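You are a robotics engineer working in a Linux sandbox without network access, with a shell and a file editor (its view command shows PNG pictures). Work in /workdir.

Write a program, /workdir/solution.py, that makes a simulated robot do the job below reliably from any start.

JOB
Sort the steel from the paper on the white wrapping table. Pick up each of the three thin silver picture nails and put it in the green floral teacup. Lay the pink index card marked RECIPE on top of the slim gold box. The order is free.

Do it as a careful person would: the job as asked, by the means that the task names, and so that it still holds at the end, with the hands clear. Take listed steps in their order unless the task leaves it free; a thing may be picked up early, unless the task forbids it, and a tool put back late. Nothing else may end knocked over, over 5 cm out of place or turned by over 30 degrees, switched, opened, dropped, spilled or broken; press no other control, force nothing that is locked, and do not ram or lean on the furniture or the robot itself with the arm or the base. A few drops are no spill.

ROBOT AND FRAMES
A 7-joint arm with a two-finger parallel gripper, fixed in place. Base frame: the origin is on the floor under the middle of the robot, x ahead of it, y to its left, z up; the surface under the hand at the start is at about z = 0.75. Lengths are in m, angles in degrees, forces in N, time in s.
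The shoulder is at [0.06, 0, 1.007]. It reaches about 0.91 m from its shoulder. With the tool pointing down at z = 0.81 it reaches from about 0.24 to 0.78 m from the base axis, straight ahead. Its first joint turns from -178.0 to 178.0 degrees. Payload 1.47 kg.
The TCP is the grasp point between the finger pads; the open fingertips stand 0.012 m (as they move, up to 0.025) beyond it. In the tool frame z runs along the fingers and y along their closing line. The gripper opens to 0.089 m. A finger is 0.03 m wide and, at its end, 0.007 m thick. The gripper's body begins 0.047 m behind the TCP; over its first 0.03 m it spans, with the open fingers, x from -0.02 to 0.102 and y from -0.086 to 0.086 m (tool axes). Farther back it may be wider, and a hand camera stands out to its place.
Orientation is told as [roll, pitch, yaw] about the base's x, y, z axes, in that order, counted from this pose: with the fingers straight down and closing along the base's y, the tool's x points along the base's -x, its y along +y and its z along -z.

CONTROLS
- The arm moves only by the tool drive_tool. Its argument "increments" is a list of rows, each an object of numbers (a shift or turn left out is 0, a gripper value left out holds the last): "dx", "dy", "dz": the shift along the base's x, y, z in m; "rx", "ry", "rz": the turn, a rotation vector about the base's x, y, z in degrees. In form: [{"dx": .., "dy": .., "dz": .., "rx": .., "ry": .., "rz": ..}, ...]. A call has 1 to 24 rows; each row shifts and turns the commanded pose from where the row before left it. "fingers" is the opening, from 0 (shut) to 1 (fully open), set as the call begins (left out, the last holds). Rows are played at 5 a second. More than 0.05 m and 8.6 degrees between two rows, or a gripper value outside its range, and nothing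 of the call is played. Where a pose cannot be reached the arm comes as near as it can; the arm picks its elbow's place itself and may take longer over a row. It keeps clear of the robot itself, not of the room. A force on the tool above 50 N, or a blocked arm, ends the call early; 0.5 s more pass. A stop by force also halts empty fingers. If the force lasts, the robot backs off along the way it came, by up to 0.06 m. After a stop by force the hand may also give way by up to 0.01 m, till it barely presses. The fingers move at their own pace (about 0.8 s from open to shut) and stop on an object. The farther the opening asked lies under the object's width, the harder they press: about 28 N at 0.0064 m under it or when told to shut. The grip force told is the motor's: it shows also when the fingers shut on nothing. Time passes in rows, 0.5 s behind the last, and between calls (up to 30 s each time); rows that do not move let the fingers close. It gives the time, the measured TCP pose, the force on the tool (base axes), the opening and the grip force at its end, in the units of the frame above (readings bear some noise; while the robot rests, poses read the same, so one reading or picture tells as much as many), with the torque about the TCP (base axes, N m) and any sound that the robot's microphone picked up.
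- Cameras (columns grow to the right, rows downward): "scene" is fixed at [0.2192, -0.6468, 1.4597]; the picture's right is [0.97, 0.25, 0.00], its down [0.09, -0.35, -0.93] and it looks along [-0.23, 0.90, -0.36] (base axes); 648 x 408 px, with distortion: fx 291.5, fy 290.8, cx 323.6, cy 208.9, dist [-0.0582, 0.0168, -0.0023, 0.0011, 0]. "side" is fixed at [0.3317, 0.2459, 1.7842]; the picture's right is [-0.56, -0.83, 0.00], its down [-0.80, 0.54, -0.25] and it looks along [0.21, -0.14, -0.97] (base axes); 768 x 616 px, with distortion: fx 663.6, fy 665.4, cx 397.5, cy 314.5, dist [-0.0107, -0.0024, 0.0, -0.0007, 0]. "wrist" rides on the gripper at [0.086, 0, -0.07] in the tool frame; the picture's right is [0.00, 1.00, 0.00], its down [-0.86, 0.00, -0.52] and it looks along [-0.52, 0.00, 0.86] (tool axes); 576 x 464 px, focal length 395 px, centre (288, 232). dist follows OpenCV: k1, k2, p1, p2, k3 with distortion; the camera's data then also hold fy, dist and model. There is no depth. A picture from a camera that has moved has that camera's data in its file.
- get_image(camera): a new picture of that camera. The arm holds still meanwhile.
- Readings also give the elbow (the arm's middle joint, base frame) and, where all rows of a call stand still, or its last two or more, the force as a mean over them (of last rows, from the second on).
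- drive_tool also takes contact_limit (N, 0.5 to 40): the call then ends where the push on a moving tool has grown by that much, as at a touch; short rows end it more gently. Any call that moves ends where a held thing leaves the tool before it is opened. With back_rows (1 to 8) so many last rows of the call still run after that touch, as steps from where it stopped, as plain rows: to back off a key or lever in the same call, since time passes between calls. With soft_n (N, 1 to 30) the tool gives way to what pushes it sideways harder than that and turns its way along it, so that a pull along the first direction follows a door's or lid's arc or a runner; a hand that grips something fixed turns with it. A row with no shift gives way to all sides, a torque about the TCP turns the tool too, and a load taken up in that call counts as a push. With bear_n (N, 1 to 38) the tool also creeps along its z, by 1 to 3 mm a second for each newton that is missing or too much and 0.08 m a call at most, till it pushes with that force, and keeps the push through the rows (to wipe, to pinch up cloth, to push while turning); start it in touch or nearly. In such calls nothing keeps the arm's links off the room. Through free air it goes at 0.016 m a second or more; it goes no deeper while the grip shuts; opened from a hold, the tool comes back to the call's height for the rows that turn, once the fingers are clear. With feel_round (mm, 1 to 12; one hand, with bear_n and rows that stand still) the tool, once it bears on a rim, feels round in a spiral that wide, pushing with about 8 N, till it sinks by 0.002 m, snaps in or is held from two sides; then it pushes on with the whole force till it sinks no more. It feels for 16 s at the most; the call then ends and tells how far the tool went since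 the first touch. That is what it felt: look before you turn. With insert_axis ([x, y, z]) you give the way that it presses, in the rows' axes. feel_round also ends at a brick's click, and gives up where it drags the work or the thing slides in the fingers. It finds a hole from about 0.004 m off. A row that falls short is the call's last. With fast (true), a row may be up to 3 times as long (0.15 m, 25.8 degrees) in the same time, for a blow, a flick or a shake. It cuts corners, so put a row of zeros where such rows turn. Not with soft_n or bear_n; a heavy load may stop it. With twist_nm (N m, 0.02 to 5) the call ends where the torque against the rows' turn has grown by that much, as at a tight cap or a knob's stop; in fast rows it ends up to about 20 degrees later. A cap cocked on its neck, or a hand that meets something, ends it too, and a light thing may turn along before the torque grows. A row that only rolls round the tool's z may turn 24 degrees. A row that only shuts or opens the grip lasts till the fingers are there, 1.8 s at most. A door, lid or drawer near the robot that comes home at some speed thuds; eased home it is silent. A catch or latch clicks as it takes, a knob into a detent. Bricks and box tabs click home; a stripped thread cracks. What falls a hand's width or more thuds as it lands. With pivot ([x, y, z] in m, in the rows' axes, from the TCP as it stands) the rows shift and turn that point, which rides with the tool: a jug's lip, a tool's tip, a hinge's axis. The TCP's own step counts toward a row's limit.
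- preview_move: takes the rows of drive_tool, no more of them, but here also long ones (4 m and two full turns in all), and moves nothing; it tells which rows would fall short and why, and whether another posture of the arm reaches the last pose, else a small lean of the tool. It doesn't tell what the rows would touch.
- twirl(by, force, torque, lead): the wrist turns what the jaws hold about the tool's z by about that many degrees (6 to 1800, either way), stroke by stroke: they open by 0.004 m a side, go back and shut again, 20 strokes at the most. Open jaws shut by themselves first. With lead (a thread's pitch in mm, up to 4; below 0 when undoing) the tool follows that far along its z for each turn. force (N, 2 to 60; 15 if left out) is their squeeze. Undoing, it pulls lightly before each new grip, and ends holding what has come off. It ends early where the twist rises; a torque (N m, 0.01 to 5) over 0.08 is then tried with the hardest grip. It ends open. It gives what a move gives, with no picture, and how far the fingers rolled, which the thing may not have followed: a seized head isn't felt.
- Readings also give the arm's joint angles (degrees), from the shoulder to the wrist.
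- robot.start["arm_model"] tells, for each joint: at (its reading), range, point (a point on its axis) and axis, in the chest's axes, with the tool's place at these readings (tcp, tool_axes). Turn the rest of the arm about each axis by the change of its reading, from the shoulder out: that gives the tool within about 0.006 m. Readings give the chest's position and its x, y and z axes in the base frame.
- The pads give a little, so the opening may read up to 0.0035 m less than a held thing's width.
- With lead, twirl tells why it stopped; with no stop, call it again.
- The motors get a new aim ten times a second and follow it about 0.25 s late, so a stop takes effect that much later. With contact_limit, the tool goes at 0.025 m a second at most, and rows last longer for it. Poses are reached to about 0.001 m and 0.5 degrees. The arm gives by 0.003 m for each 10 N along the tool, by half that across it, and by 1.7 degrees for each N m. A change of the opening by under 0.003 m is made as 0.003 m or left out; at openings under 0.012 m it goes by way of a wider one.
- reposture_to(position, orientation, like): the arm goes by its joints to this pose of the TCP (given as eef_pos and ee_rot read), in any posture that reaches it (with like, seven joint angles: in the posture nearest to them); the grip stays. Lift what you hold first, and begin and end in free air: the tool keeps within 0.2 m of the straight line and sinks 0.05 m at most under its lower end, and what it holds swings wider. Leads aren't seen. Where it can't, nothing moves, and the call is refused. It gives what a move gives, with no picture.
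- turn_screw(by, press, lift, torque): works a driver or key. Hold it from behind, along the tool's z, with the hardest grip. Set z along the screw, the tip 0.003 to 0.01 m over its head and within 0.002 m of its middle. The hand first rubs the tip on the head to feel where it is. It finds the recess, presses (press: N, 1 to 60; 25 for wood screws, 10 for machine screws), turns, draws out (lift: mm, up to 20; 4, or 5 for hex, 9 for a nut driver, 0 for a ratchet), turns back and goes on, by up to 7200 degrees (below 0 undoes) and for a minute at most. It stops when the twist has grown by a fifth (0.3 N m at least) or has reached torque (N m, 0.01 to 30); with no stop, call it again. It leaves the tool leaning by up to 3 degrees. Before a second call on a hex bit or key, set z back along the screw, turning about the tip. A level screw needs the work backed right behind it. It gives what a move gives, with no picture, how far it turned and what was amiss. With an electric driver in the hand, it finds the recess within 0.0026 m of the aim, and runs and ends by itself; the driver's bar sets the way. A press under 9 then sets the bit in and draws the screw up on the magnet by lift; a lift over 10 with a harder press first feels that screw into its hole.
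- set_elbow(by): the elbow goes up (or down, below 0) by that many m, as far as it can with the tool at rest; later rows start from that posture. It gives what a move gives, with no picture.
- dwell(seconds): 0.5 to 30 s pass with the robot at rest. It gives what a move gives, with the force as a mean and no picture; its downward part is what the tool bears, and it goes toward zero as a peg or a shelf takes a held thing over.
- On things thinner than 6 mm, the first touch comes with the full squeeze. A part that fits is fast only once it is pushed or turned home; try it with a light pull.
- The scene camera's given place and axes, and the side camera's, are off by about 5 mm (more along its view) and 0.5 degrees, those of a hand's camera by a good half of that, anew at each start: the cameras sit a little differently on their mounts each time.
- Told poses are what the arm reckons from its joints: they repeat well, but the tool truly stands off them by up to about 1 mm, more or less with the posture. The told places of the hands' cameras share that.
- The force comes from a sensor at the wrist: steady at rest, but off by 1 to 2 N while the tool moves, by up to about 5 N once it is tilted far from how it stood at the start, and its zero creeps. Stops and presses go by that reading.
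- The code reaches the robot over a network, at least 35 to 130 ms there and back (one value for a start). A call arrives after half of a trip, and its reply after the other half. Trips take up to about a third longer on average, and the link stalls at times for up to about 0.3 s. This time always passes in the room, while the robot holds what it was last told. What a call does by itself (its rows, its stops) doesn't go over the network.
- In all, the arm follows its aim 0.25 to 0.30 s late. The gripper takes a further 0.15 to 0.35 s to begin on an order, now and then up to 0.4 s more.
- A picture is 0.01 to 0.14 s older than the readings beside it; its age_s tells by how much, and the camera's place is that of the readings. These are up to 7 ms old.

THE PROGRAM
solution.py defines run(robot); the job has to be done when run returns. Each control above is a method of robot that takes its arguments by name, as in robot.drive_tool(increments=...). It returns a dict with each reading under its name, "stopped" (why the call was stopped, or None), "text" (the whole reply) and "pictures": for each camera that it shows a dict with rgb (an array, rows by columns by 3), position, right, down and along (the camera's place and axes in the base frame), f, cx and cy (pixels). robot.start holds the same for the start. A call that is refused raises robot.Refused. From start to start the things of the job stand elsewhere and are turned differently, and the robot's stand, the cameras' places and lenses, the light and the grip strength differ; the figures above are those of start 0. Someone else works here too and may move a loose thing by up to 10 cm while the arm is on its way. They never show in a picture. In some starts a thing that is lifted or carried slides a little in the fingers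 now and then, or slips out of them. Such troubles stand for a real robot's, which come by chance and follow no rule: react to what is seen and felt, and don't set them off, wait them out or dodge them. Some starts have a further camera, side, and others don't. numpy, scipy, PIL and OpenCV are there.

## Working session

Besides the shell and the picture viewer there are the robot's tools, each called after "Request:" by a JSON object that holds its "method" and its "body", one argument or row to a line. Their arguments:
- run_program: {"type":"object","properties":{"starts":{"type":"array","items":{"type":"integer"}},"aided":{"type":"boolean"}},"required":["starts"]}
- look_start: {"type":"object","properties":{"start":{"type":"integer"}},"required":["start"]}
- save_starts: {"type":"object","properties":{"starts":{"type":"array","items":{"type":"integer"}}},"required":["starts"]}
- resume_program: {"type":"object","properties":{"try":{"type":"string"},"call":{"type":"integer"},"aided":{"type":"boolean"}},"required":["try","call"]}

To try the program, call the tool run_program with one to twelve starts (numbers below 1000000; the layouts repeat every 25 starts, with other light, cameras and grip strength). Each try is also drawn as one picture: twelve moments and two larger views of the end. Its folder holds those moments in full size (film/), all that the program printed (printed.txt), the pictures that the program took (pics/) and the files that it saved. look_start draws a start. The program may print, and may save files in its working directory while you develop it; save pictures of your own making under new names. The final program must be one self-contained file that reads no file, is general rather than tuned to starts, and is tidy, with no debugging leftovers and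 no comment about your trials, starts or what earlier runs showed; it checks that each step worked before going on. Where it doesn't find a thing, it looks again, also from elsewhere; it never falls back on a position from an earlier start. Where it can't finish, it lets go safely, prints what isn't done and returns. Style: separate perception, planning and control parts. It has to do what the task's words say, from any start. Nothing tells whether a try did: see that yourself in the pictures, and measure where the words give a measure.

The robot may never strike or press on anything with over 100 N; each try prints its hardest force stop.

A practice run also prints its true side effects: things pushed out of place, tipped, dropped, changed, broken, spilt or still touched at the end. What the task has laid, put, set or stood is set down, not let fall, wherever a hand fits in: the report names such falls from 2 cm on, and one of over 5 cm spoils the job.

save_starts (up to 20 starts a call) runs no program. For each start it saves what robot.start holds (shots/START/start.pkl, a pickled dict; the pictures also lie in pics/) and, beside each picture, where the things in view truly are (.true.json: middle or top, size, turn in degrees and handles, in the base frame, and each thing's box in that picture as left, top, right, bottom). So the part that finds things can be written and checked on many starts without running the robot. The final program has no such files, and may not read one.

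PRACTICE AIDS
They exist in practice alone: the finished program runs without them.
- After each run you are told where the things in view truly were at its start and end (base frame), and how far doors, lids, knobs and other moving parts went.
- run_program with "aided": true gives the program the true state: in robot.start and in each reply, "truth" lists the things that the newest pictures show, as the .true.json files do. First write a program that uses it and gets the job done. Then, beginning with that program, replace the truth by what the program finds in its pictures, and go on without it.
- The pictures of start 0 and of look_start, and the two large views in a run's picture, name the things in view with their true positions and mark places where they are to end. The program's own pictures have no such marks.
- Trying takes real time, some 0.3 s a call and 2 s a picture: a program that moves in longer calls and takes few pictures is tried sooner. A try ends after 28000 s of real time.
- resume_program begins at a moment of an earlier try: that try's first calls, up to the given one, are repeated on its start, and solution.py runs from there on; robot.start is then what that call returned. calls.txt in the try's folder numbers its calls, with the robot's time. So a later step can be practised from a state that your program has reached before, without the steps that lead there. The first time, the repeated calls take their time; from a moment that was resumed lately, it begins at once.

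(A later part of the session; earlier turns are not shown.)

View /workdir/view/a.png

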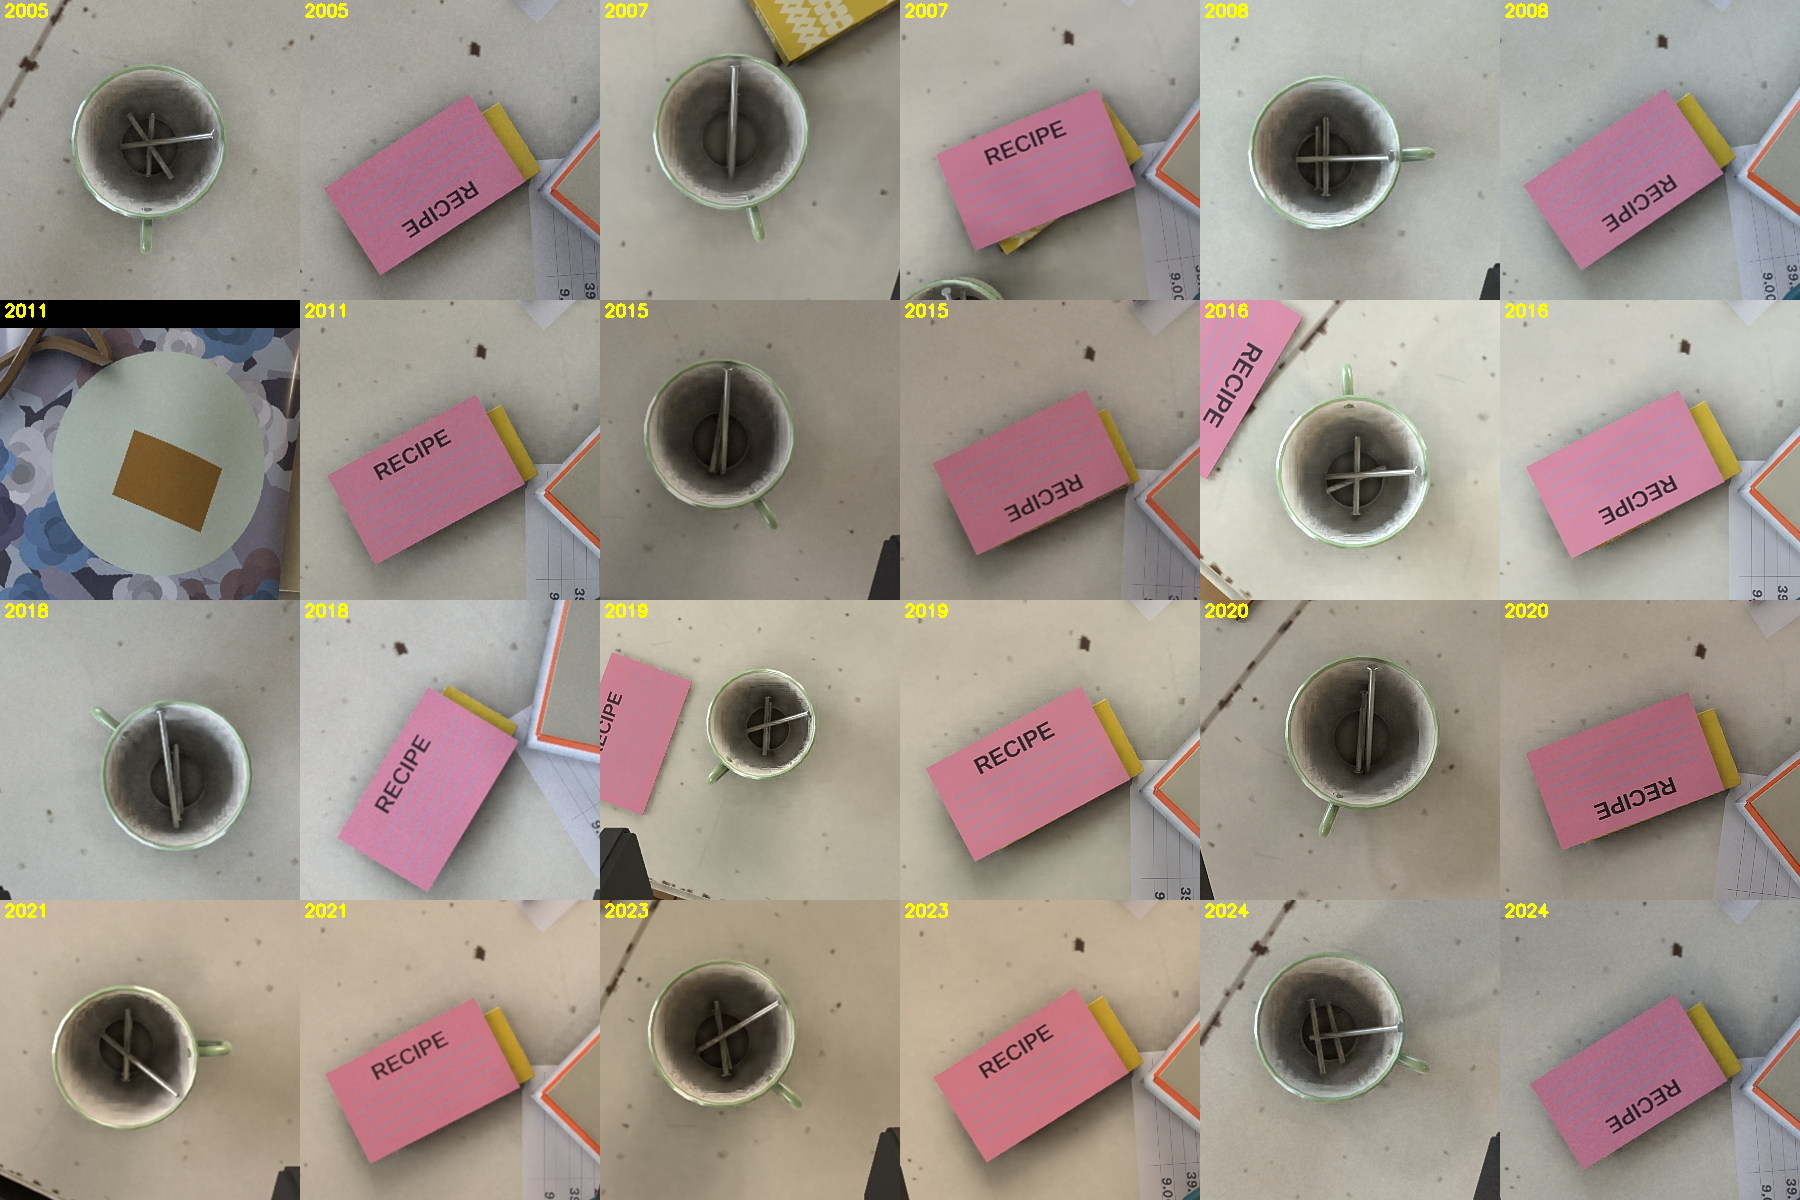

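View /workdir/view/b.png

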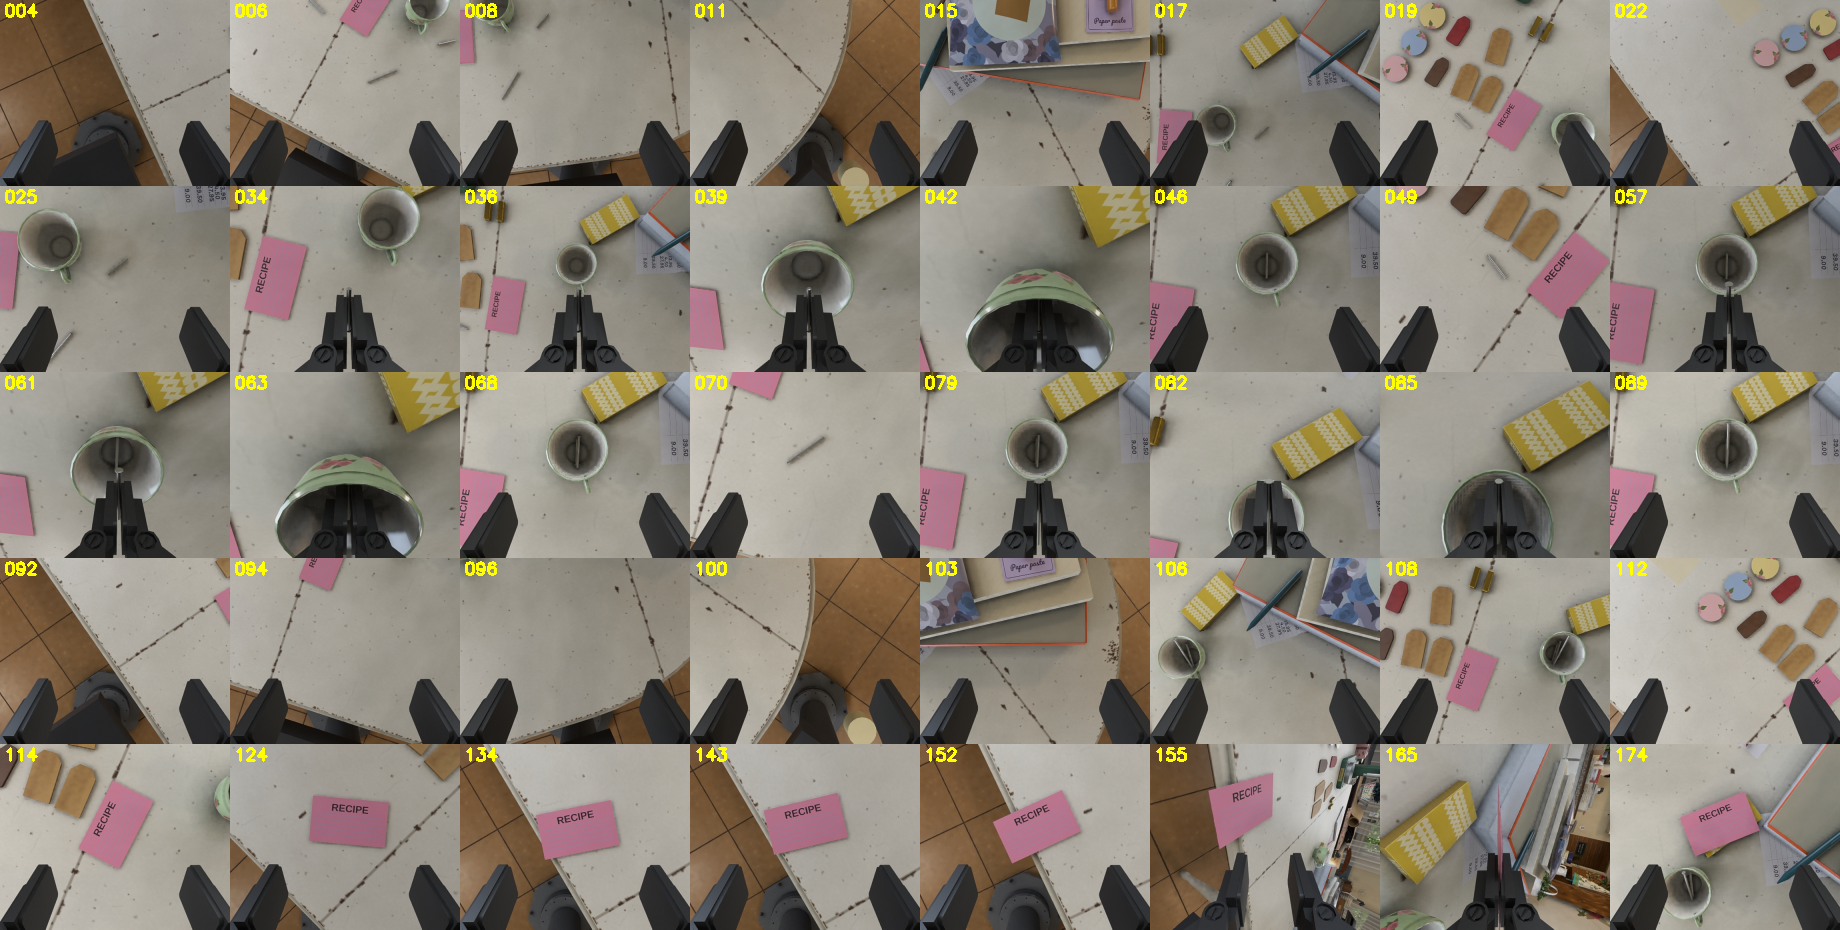

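View /workdir/view/c.png

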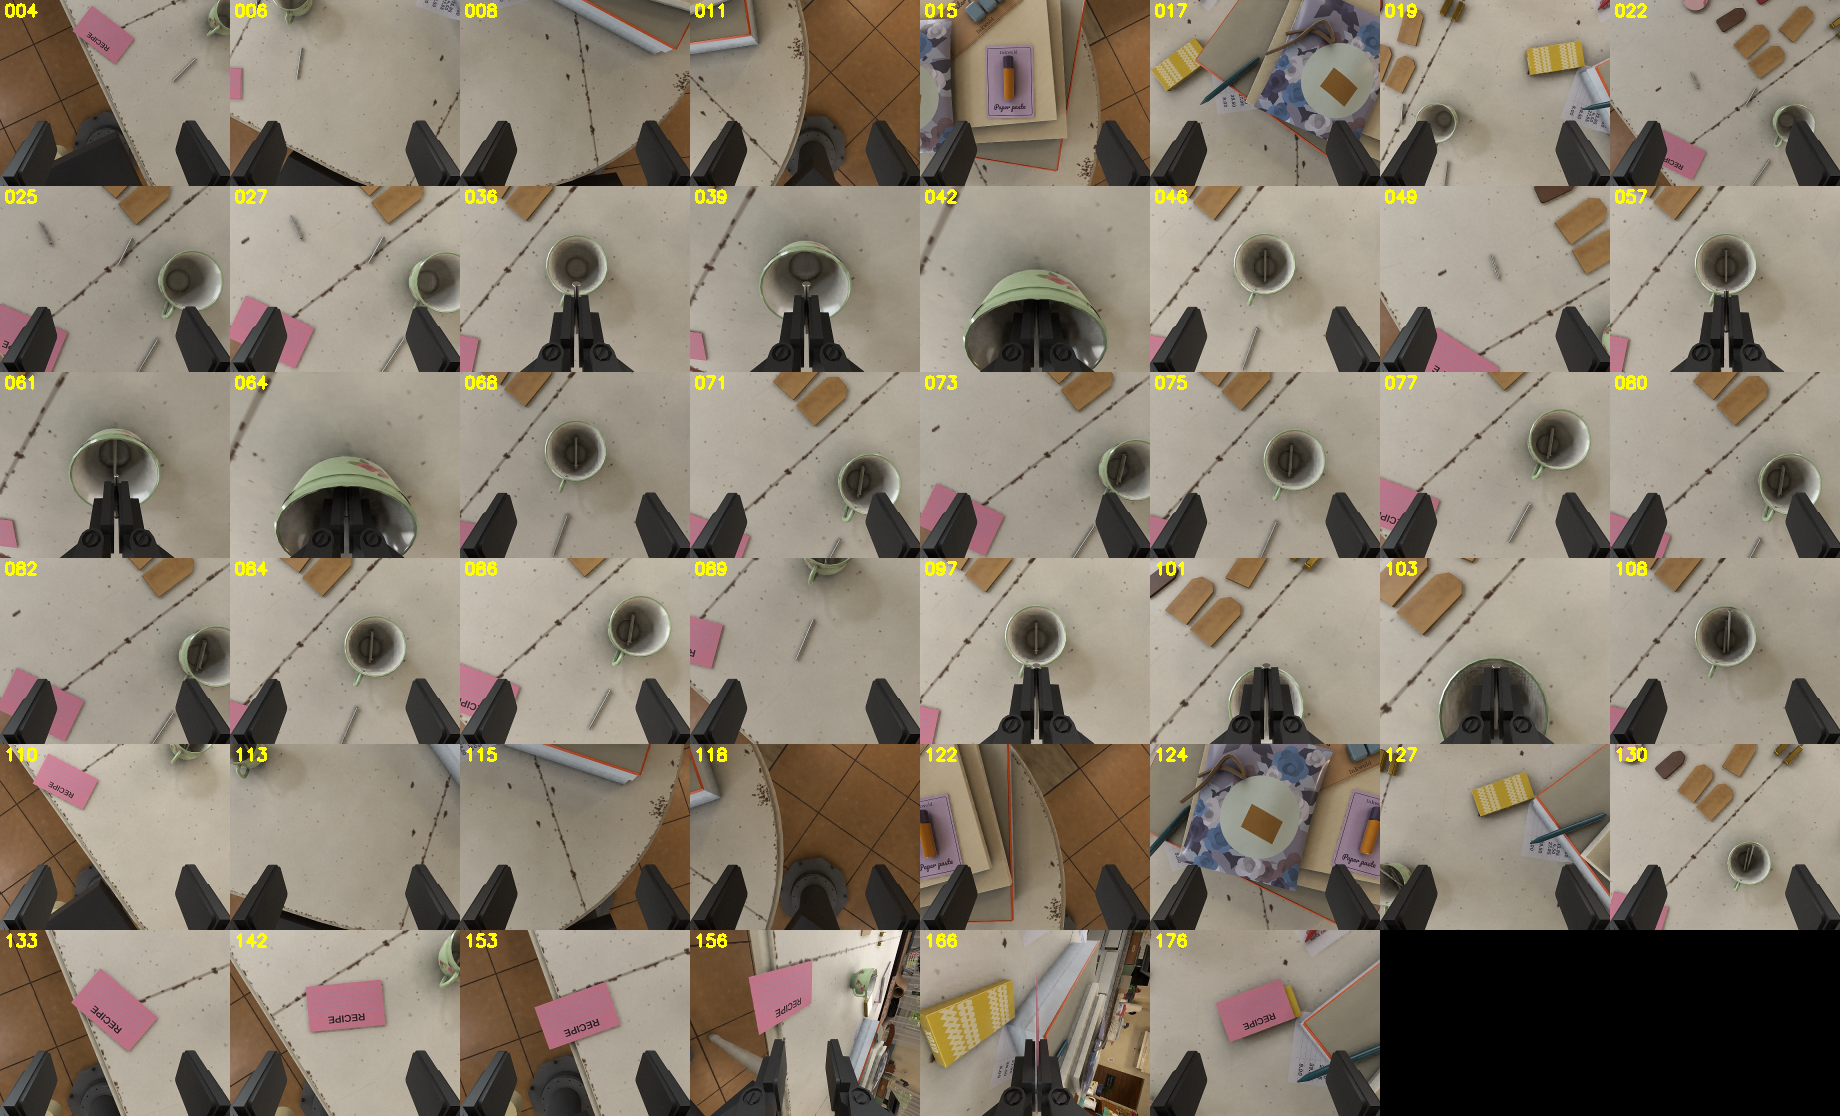

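View /workdir/view/d.png

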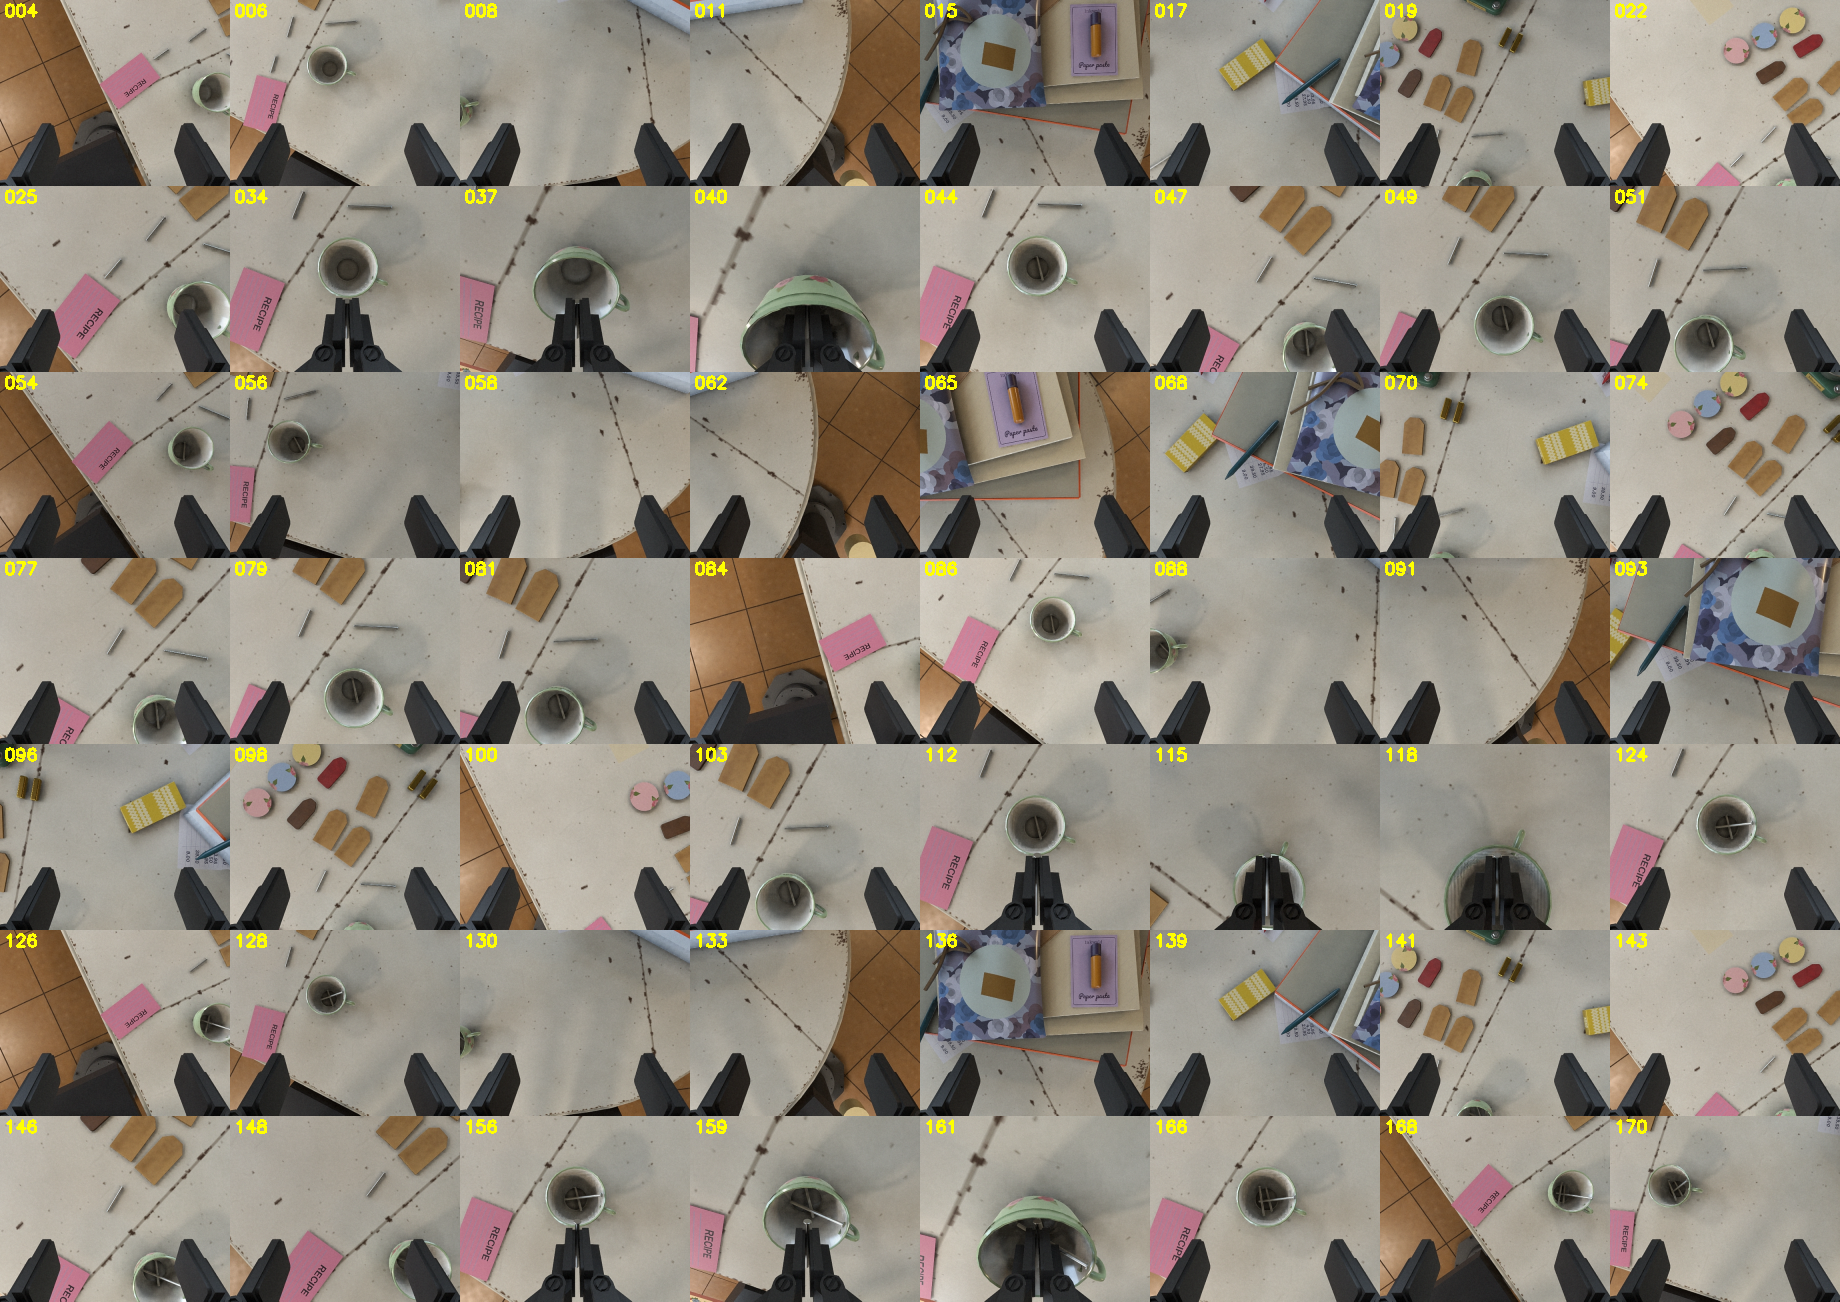

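```bash
cd /workdir && md5sum solution.py sol.py final_v1.py && wc -l solution.py && ls runs | tail -30 && ls runs/020_start2011 runs/020_start2024
```

```text
61b5c3aaf90447c4065ab96834d3b36a  solution.py
61b5c3aaf90447c4065ab96834d3b36a  sol.py
61b5c3aaf90447c4065ab96834d3b36a  final_v1.py
1491 solution.py
018_start166
018_start168
018_start170
018_start171
018_start172
018_start193
019_start1000
019_start1001
019_start1002
019_start1003
019_start1004
019_start1006
019_start1009
019_start1010
019_start1012
019_start1013
019_start1014
019_start1017
020_start2005
020_start2007
020_start2008
020_start2011
020_start2015
020_start2016
020_start2018
020_start2019
020_start2020
020_start2021
020_start2023
020_start2024
runs/020_start2011:
calls.txt
film
film.png
pics
printed.txt
solution.py

runs/020_start2024:
calls.txt
film
film.png
pics
printed.txt
solution.py
```

```bash
cd /workdir && sed -n 1,520p solution.py
```

```text
"""Put three picture nails into the teacup and lay the index card on the gold box.

The nails are pinched from above and lowered into the cup. The card is too thin to be
pinched off the table, so it is pushed part way over the table's edge, taken by its faces
with a level hand, and lowered onto the box. Everything is found with the wrist camera.

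A hand pose is [x, y, z, heading, lean, roll]: the TCP, the bearing of the hand's camera
side, the swing of the fingers toward that side, and the roll about the tool's x.
"""
import contextlib
import itertools
from collections import namedtuple

import cv2
import numpy as np
from scipy import ndimage, optimize, stats
from scipy.spatial.transform import Rotation

# ======================================================================================
# The things of the job and the robot (m, degrees)
# ======================================================================================

TABLE_Z = 0.75
CARD_SIZE = (0.127, 0.076, 0.0023)
CARD_HALF_SIZE = np.array(CARD_SIZE[:2]) / 2
BOX_SIZE = (0.125, 0.060, 0.016)
CUP_RADIUS, CUP_HEIGHT, CUP_HANDLE_REACH = 0.039, 0.056, 0.068
RIM_Z = TABLE_Z + CUP_HEIGHT
NAIL_COUNT = 3
NAIL_LENGTHS = (0.034, 0.086)
NAIL_THICKNESS, LONG_NAIL = 0.004, 0.062
NAIL_Z = TABLE_Z + NAIL_THICKNESS / 2

# Heights over the table: taken for flat and for bulky things, and kept by the travelling hand.
FLAT_HEIGHT, TALL_HEIGHT, CRUISING_HEIGHT = 0.016, 0.155, 0.08

SHOULDER, SHOULDER_Z = np.array([0.06, 0.0]), 1.007
WRIST_LENGTH, WRIST_OFFSET, WRIST_SPANS = 0.247, 0.076, (0.15, 0.638)
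HALF_TURN = Rotation.from_euler("z", 180, degrees=True)
MAX_ROWS = 24
FULL_OPENING, FINGER_HALF_WIDTH = 0.089, 0.015
CAMERA_IN_TOOL = np.array([0.086, 0.0, -0.07])
CAMERA_SLANT = 31.0
FINGERTIPS_IN_CAMERA, FINGERTIP_SPACING = np.array([0.0, 0.0186, 0.1032]), 0.0958

# Openings are shares of the full one. The dock is where the card is taken: its middle lies
# DOCK_INSET inside the table's edge, within a span of y in which the arm can hold the hand level.
PUSH_OPENING, PUSH_GAP = 0.5, 0.007
DRAG_OPENING, DRAG_LENGTH = 0.25, 0.075
DOCK_INSET, DOCK_SPAN = 0.031, (0.41, 0.57)
CARD_OPENING, CARD_PITCH = 0.35, 28.0

# A thing that was seen: its middle, bearing and length, and how clearly it showed.
Item = namedtuple("Item", "xy yaw length score")


def unit(bearing):
    angle = np.radians(bearing)
    return np.stack([np.cos(angle), np.sin(angle)], axis=-1)


def bearing_of(vector):
    return float(np.degrees(np.arctan2(vector[1], vector[0])))


def azimuth(point):
    return bearing_of(np.asarray(point[:2]) - SHOULDER)


def wrap(angle, period=360.0):
    return (angle + period / 2) % period - period / 2


def distance(a, b):
    return float(np.linalg.norm(np.asarray(a[:2]) - np.asarray(b[:2])))


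def tool_axes(pose):
    turn = Rotation.from_euler("ZYX", [pose[3], -pose[4], pose[5]], degrees=True)
    return turn.as_matrix() * [1, -1, -1]


def pose_placing(tool_point, point, heading, lean=0.0, roll=0.0):
    """The hand pose that brings a point of the tool frame to a point of the room."""
    pose = np.array([0.0, 0.0, 0.0, heading, lean, roll])
    pose[:3] = np.asarray(point) - tool_axes(pose) @ tool_point
    return pose


def raised(pose, by):
    return pose + [0, 0, by, 0, 0, 0]


def shifted(pose, xy):
    return pose + [xy[0], xy[1], 0, 0, 0, 0]


def fingertip_reach(width):
    """How far the fingertips stand beyond the TCP at an opening."""
    return float(np.interp(width, [0, 0.013, 0.027, 0.053, 0.07, 0.089],
                           [0.0247, 0.0253, 0.0251, 0.0226, 0.019, 0.0125]))


def box_corners(low, high):
    return np.array(list(itertools.product(*zip(low, high))))


def inset(xy, edge):
    """How far points lie inside an edge of the table."""
    return (xy - edge.xy) @ unit(edge.yaw)


def slab_distance(xy, slab, size):
    """How far points lie outside a slab's outline (below zero: inside)."""
    local = (xy - slab.xy) @ np.array([unit(slab.yaw), unit(slab.yaw + 90)]).T
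    return (np.abs(local) - np.array(size[:2]) / 2).max(axis=-1)


# ======================================================================================
# Perception
# ======================================================================================

Calibration = namedtuple("Calibration", "white shift")
UNCALIBRATED = Calibration(np.zeros(3), np.zeros(3))


class Grid:
    """A raster over a level patch of the room: rows run along x, columns along y."""

    def __init__(self, low, high, cell):
        self.low, self.cell = np.array(low, float), cell
        self.shape = tuple(np.maximum(np.ceil((np.array(high) - self.low) / cell), 2).astype(int))

    @classmethod
    def around(cls, xy, radius, cell):
        return cls(np.asarray(xy) - radius, np.asarray(xy) + radius, cell)

    def points(self):
        return self.place(np.stack(np.indices(self.shape), axis=-1))

    def place(self, index):
        return self.low + np.asarray(index) * self.cell

    def read(self, layer, xy, outside=0.0):
        index = np.rint((xy - self.low) / self.cell).astype(int)
        inside = ((index >= 0) & (index < self.shape)).all(axis=-1)
        index = np.clip(index, 0, np.array(self.shape) - 1)
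        return np.where(inside, layer[index[..., 0], index[..., 1]], outside)


ROOM = Grid((0.0, -0.8), (1.05, 0.95), 0.004)


class Photo:
    """A wrist picture in log colour, which can be read at points of the room."""

    def __init__(self, picture, finger_width, calibration=UNCALIBRATED):
        self.axes = np.array([picture["right"], picture["down"], picture["along"]], float)
        self.position = np.array(picture["position"], float) + calibration.shift @ self.axes
        self.focal, self.centre = picture["f"], np.array([picture["cx"], picture["cy"]])
        self.colour = np.float32(np.log(picture["rgb"] + 4.0) - calibration.white)
        self.clear = self._clear_of_fingers(finger_width, calibration.shift)

    def _clear_of_fingers(self, width, shift):
        slant = np.radians(CAMERA_SLANT)
        axes = np.array([[0, 1, 0], [-np.cos(slant), 0, -np.sin(slant)],
                         [-np.sin(slant), 0, np.cos(slant)]])
        inner, tip = width / 2, fingertip_reach(width)
        parts = [box_corners((-0.010, inner, tip - 0.02), (0.010, inner + 0.007, tip)),
                 box_corners((-0.016, inner, tip - 0.05), (0.016, inner + 0.012, tip - 0.018)),
                 box_corners((-0.012, inner, tip - 0.07), (0.012, inner + 0.04, tip - 0.055))]
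        hidden = np.zeros(self.colour.shape[:2], np.uint8)
        for side, (a, b) in itertools.product((1, -1), ((0, 1), (1, 2))):
            seen = (np.vstack([parts[a], parts[b]]) * [1, side, 1] - CAMERA_IN_TOOL) @ axes.T - shift
            pixels = self.centre + self.focal * seen[:, :2] / seen[:, 2:]
            cv2.fillConvexPoly(hidden, cv2.convexHull(pixels.astype(np.int32)), 1)
        return 1 - cv2.dilate(hidden, disc(10))

    def pixels(self, xy, z):
        offset = np.concatenate([xy - self.position[:2],
                                 np.full(xy.shape[:-1] + (1,), z - self.position[2])], axis=-1)
        seen = offset @ self.axes.T
        pixels = self.centre + self.focal * seen[..., :2] / np.maximum(seen[..., 2:], 1e-3)
        return np.where(seen[..., 2:] > 0.02, np.clip(pixels, -9999, 9999), -99).astype(np.float32)

    def read(self, layer, xy, z):
        """A picture-sized layer, read at a 2-D array of level points."""
        return cv2.remap(layer, self.pixels(xy, z), None, cv2.INTER_LINEAR,
                         borderMode=cv2.BORDER_REPLICATE)

    def sees(self, xy, z):
        return cv2.remap(self.clear, self.pixels(xy, z), None, cv2.INTER_NEAREST) > 0

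    def pixels_across(self, length):
        return length * self.focal / (self.position[2] - TABLE_Z)

    def footprint(self, z, cell, limit=0.36):
        """A grid over what the picture shows of a level plane, near the camera."""
        rows, columns = self.clear.shape
        corners = (box_corners((0, 0), (columns, rows)) - self.centre) / self.focal
        rays = np.c_[corners, np.ones(4)] @ self.axes
        reach = rays[:, :2] * (self.position[2] - z) / np.maximum(-rays[:, 2:], 0.05)
        hits = self.position[:2] + np.clip(reach, -limit, limit)
        return Grid(hits.min(axis=0), hits.max(axis=0), cell)

    def tints(self, blur=0.8):
        """Redness and blueness against the table's white, and the brightness against its light."""
        red, green, blue = cv2.split(cv2.GaussianBlur(self.colour, (0, 0), blur))
        light = (red + green + blue) / 3
        return red - green, blue - green, light - np.float32(np.percentile(light[::4, ::4], 90))


def disc(radius):
    return cv2.getStructuringElement(cv2.MORPH_ELLIPSE, (2 * radius + 1, 2 * radius + 1))


def opened(mask, radius):
    """A mask without its parts that are thinner than a disc."""
    return cv2.morphologyEx(np.uint8(mask), cv2.MORPH_OPEN, disc(radius)) > 0


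def closed(mask, radius):
    """A mask with its gaps filled that are thinner than a disc."""
    return cv2.morphologyEx(np.uint8(mask), cv2.MORPH_CLOSE, disc(radius)) > 0


def table_white(photos):
    """The colour cast of the table top: the commonest tint among the bright pixels."""
    samples = []
    for photo in photos:
        red, blue, light = (layer[photo.clear > 0][::7] for layer in photo.tints(2.0))
        samples.append(np.c_[red, blue][light > -0.35])
    samples = np.vstack(samples)
    tint = np.median(samples, axis=0)
    for spread in (0.15, 0.08, 0.05):
        near = np.abs(samples - tint).max(axis=1) < spread
        if near.any():
            tint = samples[near].mean(axis=0)
    return np.array([tint[0], 0.0, tint[1]])


def camera_shift(photos):
    """How far the camera sits off its told place, from where it sees the open fingertips."""
    dark = np.median([photo.tints()[2] for photo in photos], axis=0) < -0.6
    photo = photos[0]
    dark &= cv2.erode(photo.clear, disc(14)) == 0
    tips = []
    for side in (-1, 1):
        rows, columns = np.nonzero(dark & (side * (np.arange(dark.shape[1]) - photo.centre[0]) > 0))
        if len(rows) < 1000:
            return np.zeros(3)
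        tips.append([columns[rows < rows.min() + 6].mean(), rows.min()])
    rays = (np.array(tips) - photo.centre) / photo.focal
    seen = np.r_[rays.mean(axis=0), 1] * FINGERTIP_SPACING / (rays[1, 0] - rays[0, 0])
    shift = FINGERTIPS_IN_CAMERA - seen
    return shift if np.linalg.norm(shift) < 0.013 and abs(tips[0][1] - tips[1][1]) < 6 else np.zeros(3)


def calibrate(pictures):
    """Colour cast and camera place, from pictures of the table taken with the hand open."""
    photos = [Photo(picture, FULL_OPENING) for picture in pictures]
    return Calibration(table_white(photos), camera_shift(photos))


def mosaic(photos, layers, z):
    """Where on the room's grid any of the pictures has its layer set."""
    points = ROOM.points()
    return np.any([(photo.read(layer, points, z) > 0.5) & photo.sees(points, z)
                   for photo, layer in zip(photos, layers)], axis=0)


def strip(xy, yaw, along, across):
    """Level points in rows along a direction and columns across it."""
    return xy + along[:, None, None] * unit(yaw) + across[None, :, None] * unit(yaw + 90)


def steel_layer(photo):
    """High on grey steel and its shadow; the top's brown seams and chips cancel out."""
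    red, blue, light = photo.tints(1.2)
    return blue - red - 0.25 * light


def ridge_seeds(photo, steel):
    """Places and directions where a short straight ridge of steel stands out."""
    grid = photo.footprint(NAIL_Z, 0.0015)
    points = grid.points()
    flat = cv2.GaussianBlur(photo.read(steel, points, NAIL_Z), (0, 0), 0.8)
    offsets = (np.stack(np.indices((25, 25)), axis=-1) - 12) * grid.cell
    yaws = np.arange(0, 180, 9.0)
    responses = []
    for yaw in yaws:
        kernel = np.exp(-(offsets @ unit(yaw + 90) / grid.cell) ** 2)
        kernel *= np.abs(offsets @ unit(yaw)) < 0.016
        line = cv2.filter2D(flat, -1, np.float32(kernel / kernel.sum()))
        step = np.rint(unit(yaw + 90) * 0.008 / grid.cell).astype(int)
        responses.append(line - np.maximum(np.roll(line, step, (0, 1)), np.roll(line, -step, (0, 1))))
    best = np.max(responses, axis=0) * photo.sees(points, NAIL_Z)
    peaks = np.argwhere((best == ndimage.maximum_filter(best, 9)) & (best > 0.022))
    return [(grid.place(peak), yaws[np.argmax([r[tuple(peak)] for r in responses])]) for peak in peaks]


def trace_nail(photo, steel, xy, yaw):
    """Follow a ridge to both ends. It is a nail if it is as long as one and lies on the top."""
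    along, across = np.arange(-100, 101) * 0.001, np.arange(-11, 12) * 0.001
    core, flanks = np.abs(across) < 0.0035, (across < -0.0075, across > 0.0075)
    for _ in range(3):
        patch = photo.read(steel, strip(xy, yaw, along, across), NAIL_Z)
        ground = np.maximum(*(patch[:, flank].mean(axis=1) for flank in flanks))
        ridge = ndimage.gaussian_filter1d(patch[:, core].mean(axis=1) - ground, 1.5)
        strength = np.median(ridge[np.abs(along) < 0.015])
        gain = np.clip(ridge / max(strength, 0.01), 0, 1) - 0.45
        first, last = 100 - np.argmax(np.cumsum(gain[100::-1])), 100 + np.argmax(np.cumsum(gain[100:]))
        if last - first < 20:
            return None
        span = slice(first, last + 1)
        weight = np.maximum(patch[span] - ground[span, None] - strength / 3, 0) * (np.abs(across) < 0.007)
        mass = weight.sum(axis=1) + 1e-6
        slope, shift = np.polyfit(along[span], weight @ across / mass, 1, w=np.sqrt(mass))
        middle = along[span].mean()
        xy = xy + middle * unit(yaw) + (shift + slope * middle) * unit(yaw + 90)
        yaw += np.degrees(np.arctan(slope))
    nail = Item(xy, wrap(yaw, 180), along[last] - along[first], strength)
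    even = np.percentile(ridge[span], 20) > 0.5 * strength
    return nail if even and NAIL_LENGTHS[0] < nail.length < NAIL_LENGTHS[1] else None


def darkest_line(photo, nail):
    """How much darker a line along a nail is than both its sides; a soft shadow has none."""
    points = strip(nail.xy, nail.yaw, np.linspace(-0.5, 0.5, 33) * nail.length, np.arange(-12, 13) * 0.001)
    light = np.median(photo.read(photo.colour, points, NAIL_Z).mean(axis=2), axis=0)
    return max(min(light[i - 7:i].max(), light[i + 1:i + 8].max()) - light[i] for i in range(7, 18))


def looks_like_nail(photo, nail):
    """Wholly in view, sharply drawn, grey rather than brown, and with table top on either side.

    A seam may run along one side, so each side is judged by its brighter half.
    """
    along = np.linspace(-0.5, 0.5, 41) * (nail.length + 0.008)
    body, left, right = (strip(nail.xy, nail.yaw, along, np.arange(*span) * 0.001)
                         for span in ((-3, 4), (8, 16), (-15, -7)))
    shank = np.median(photo.read(photo.colour, body, NAIL_Z), axis=(0, 1))
    sides = [photo.read(photo.colour, side, NAIL_Z) for side in (left, right)]
    sides = np.array([np.median(side[side[..., 1] >= np.median(side[..., 1])], axis=0) for side in sides])
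    change = shank - sides.mean(axis=0)
    return bool(photo.sees(body, NAIL_Z).all()
                and darkest_line(photo, nail) > 0.08
                and np.abs(sides - sides[:, [1]]).max() < 0.07
                and abs(sides[0, 1] - sides[1, 1]) < 0.3
                and np.abs(shank - shank[1]).max() < 0.09
                and change[0] - change[2] < 0.02 + 0.13 * abs(change[1]))


def find_nails(photos, cup, edge):
    """The nails that lie on the open table top, the clearest first."""
    sightings = []
    for photo in photos:
        steel, bare = steel_layer(photo), bare_layer(photo)
        for xy, yaw in ridge_seeds(photo, steel):
            if photo.read(bare, xy[None, None], NAIL_Z).item() < 0.5 or inset(xy, edge) < 0.012:
                continue
            nail = trace_nail(photo, steel, xy, yaw)
            if (nail and nail.score > 0.027 and looks_like_nail(photo, nail)
                    and not behind_cup(photo, cup, nail.xy, 0.014)):
                sightings.append(nail)
    nails = []
    for nail in sorted(sightings, key=lambda n: -n.score * min(n.length, 0.042)):
        if not any(same_nail(nail, other) for other in nails):
            nails.append(nail)
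    return nails


def mismatch(a, b):
    return distance(a.xy, b.xy) + abs(a.length - b.length)


def same_nail(a, b):
    offset = a.xy - b.xy
    return (abs(offset @ unit(b.yaw + 90)) < 0.006 and abs(offset @ unit(b.yaw)) < 0.03
            and abs(wrap(a.yaw - b.yaw, 180)) < 20)


def pink_layer(photo):
    red, blue, _ = photo.tints()
    mask = (red > 0.22) & (red < 0.62) & (blue > 0.1) & (blue < 0.9 * red + 0.03)
    return cv2.morphologyEx(np.float32(mask), cv2.MORPH_CLOSE, disc(5))


def gold_layer(photo):
    red, blue, _ = photo.tints()
    mask = (blue < -0.5) & (red > -0.03) & (red < 0.02 - 0.2 * blue)
    pattern = int(np.clip(photo.pixels_across(0.015), 4, 40))
    return cv2.morphologyEx(np.float32(mask), cv2.MORPH_CLOSE, disc(pattern))


def green_layer(photo):
    return np.clip(-photo.tints(0.6)[0], -0.02, 0.1)


def fit_slab(photos, layers, size, top, xy):
    """The place of a flat block of known size whose outline best matches a coloured patch."""
    grid = Grid.around(xy, 0.11, 0.002)
    points = grid.points()
    views = []
    for photo, layer in zip(photos, layers):
        seen = photo.sees(points, top)
        patch = photo.read(layer, points, top)[seen]
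        if patch.sum() > 20:
            foot_shift = (photo.position[:2] - xy) * size[2] / (photo.position[2] - top + size[2])
            views.append((points[seen], patch, foot_shift))

    def covers(place):
        axes = np.array([unit(place[2]), unit(place[2] + 90)]).T
        for seen_points, patch, foot_shift in views:
            shift = foot_shift @ axes
            local = (seen_points - place[:2]) @ axes - shift / 2
            outside = (np.abs(local) - (np.array(size[:2]) + np.abs(shift)) / 2).max(axis=1)
            yield np.clip(0.5 - outside / 0.003, 0, 1), patch

    def misfit(place):
        return sum(cover @ (1 - 2 * patch) for cover, patch in covers(place))

    def descend(start):
        simplex = np.vstack([start, start + np.diag([0.01, 0.01, 10])])
        return optimize.minimize(misfit, start, method="Nelder-Mead",
                                 options=dict(initial_simplex=simplex, xatol=0.02, fatol=0.5))

    starts = sorted((np.r_[xy, yaw] for yaw in range(0, 180, 15)), key=misfit)[:2]
    best = min(map(descend, starts), key=lambda fit: fit.fun).x
    both, either, outline = np.array([(cover @ patch, np.maximum(cover, patch).sum(), cover.sum())
                                      for cover, patch in covers(best)]).T
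    shown = min(outline.max() * grid.cell ** 2 / (0.8 * size[0] * size[1]), 1.0)
    return Item(best[:2], wrap(best[2], 180), size[0], shown * both.sum() / either.sum())


def find_slab(photos, colour_layer, size, base):
    layers = [colour_layer(photo) for photo in photos]
    top = base + size[2]
    patches = np.uint8(opened(mosaic(photos, layers, top), 2))
    _, _, measures, centres = cv2.connectedComponentsWithStats(patches)
    shares = measures[1:, cv2.CC_STAT_AREA] * ROOM.cell ** 2 / (size[0] * size[1])
    fits = [fit_slab(photos, layers, size, top, ROOM.place(centre[::-1]))
            for centre, share in zip(centres[1:], shares) if 0.3 < share < 2.0]
    return max((fit for fit in fits if fit.score > 0.5), key=lambda fit: fit.score, default=None)


def find_card(photos, base=TABLE_Z):
    return find_slab(photos, pink_layer, CARD_SIZE, base)


def find_box(photos):
    return find_slab(photos, gold_layer, BOX_SIZE, TABLE_Z)


def find_cup(photos):
    """The cup by the thin green ring of its rim. Its yaw is the handle's bearing, if seen."""
    return max(filter(None, map(find_rim, photos)), key=lambda cup: cup.score, default=None)


def find_rim(photo):
    green = green_layer(photo)
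    grid = photo.footprint(RIM_Z, 0.001, limit=0.3)
    points = grid.points()
    seen = np.float32(photo.sees(points, RIM_Z))
    flat = photo.read(green, points, RIM_Z) * seen
    radii = np.hypot(*(np.indices((103, 103)) - 51)) * grid.cell

    def ring_mean(radius):
        kernel = np.float32(np.exp(-((radii - radius) / 0.0015) ** 2))
        total, share = (cv2.filter2D(layer, -1, kernel / kernel.sum(), borderType=cv2.BORDER_CONSTANT)
                        for layer in (flat, seen))
        return total / np.maximum(share, 0.6)

    beside = np.maximum(ring_mean(CUP_RADIUS - 0.006), ring_mean(CUP_RADIUS + 0.009))
    response = ring_mean(CUP_RADIUS) - beside
    peak = np.unravel_index(np.argmax(response), response.shape)
    if response[peak] < 0.024:
        return None
    xy, bearings = grid.place(peak), np.arange(0, 360, 5.0)
    spokes = xy + np.linspace(0.05, 0.058, 5)[:, None, None] * unit(bearings)
    handle = (photo.read(green, spokes, RIM_Z - 0.01) * photo.sees(spokes, RIM_Z - 0.01)).mean(axis=0)
    whole = photo.sees(xy + CUP_RADIUS * unit(bearings)[None], RIM_Z).mean()
    yaw = bearings[np.argmax(handle)] if handle.max() > 0.05 else None
    return Item(xy, yaw, 2 * CUP_RADIUS, response[peak] * whole)


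def rim_in_place(photo, cup):
    """Whether a close picture shows green where the cup's rim should be."""
    rim = cup.xy + CUP_RADIUS * unit(np.arange(0, 360, 5.0))[None]
    near_green = cv2.dilate(cv2.GaussianBlur(green_layer(photo), (0, 0), 1.5), disc(14))
    seen = photo.sees(rim, RIM_Z) | (photo.read(photo.tints(3.0)[2], rim, RIM_Z) > -0.7)
    green = photo.read(near_green, rim, RIM_Z)[seen] > 0.05
    return green.sum() >= 24 and green.mean() > 0.75


def behind_cup(photo, cup, xy, margin):
    """Whether the line of sight to points of the table passes through the cup."""
    if cup is None:
        return np.zeros(xy.shape[:-1], bool)
    slant = (photo.position[:2] - xy) / (photo.position[2] - TABLE_Z)
    return np.any([np.linalg.norm(xy + height * slant - cup.xy, axis=-1) < radius + margin
                   for height, radius in ((0.017, 0.03), (0.036, 0.036), (CUP_HEIGHT, 0.04))], axis=0)


def bare_layer(photo):
    """The open table top, with the card on it: the main stretch that has its colour."""
    red, blue, light = photo.tints(1.2)
    broad_red, broad_blue, broad_light = (
        cv2.medianBlur(np.uint8(np.clip(layer * scale + 128, 0, 255)), 9) / scale - 128 / scale
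        for layer, scale in ((red, 250), (blue, 250), (light, 60)))
    plain = ((np.abs(red) < 0.2) & (np.abs(broad_red) < 0.08) & (broad_blue > -0.2) & (broad_blue < 0.1)
             & (broad_light > -0.9))
    plain = np.uint8(plain) | cv2.dilate(np.uint8(pink_layer(photo)), disc(4))
    labels, _ = ndimage.label(plain & photo.clear)
    nearness = np.indices(labels.shape)[0].ravel() ** 2.0
    stretch = labels == 1 + np.argmax(np.bincount(labels.ravel(), nearness, minlength=2)[1:])
    holes, _ = ndimage.label(~stretch)
    speck = photo.pixels_across(0.018) ** 2
    return np.float32(stretch | (np.bincount(holes.ravel()) < speck)[holes])
```

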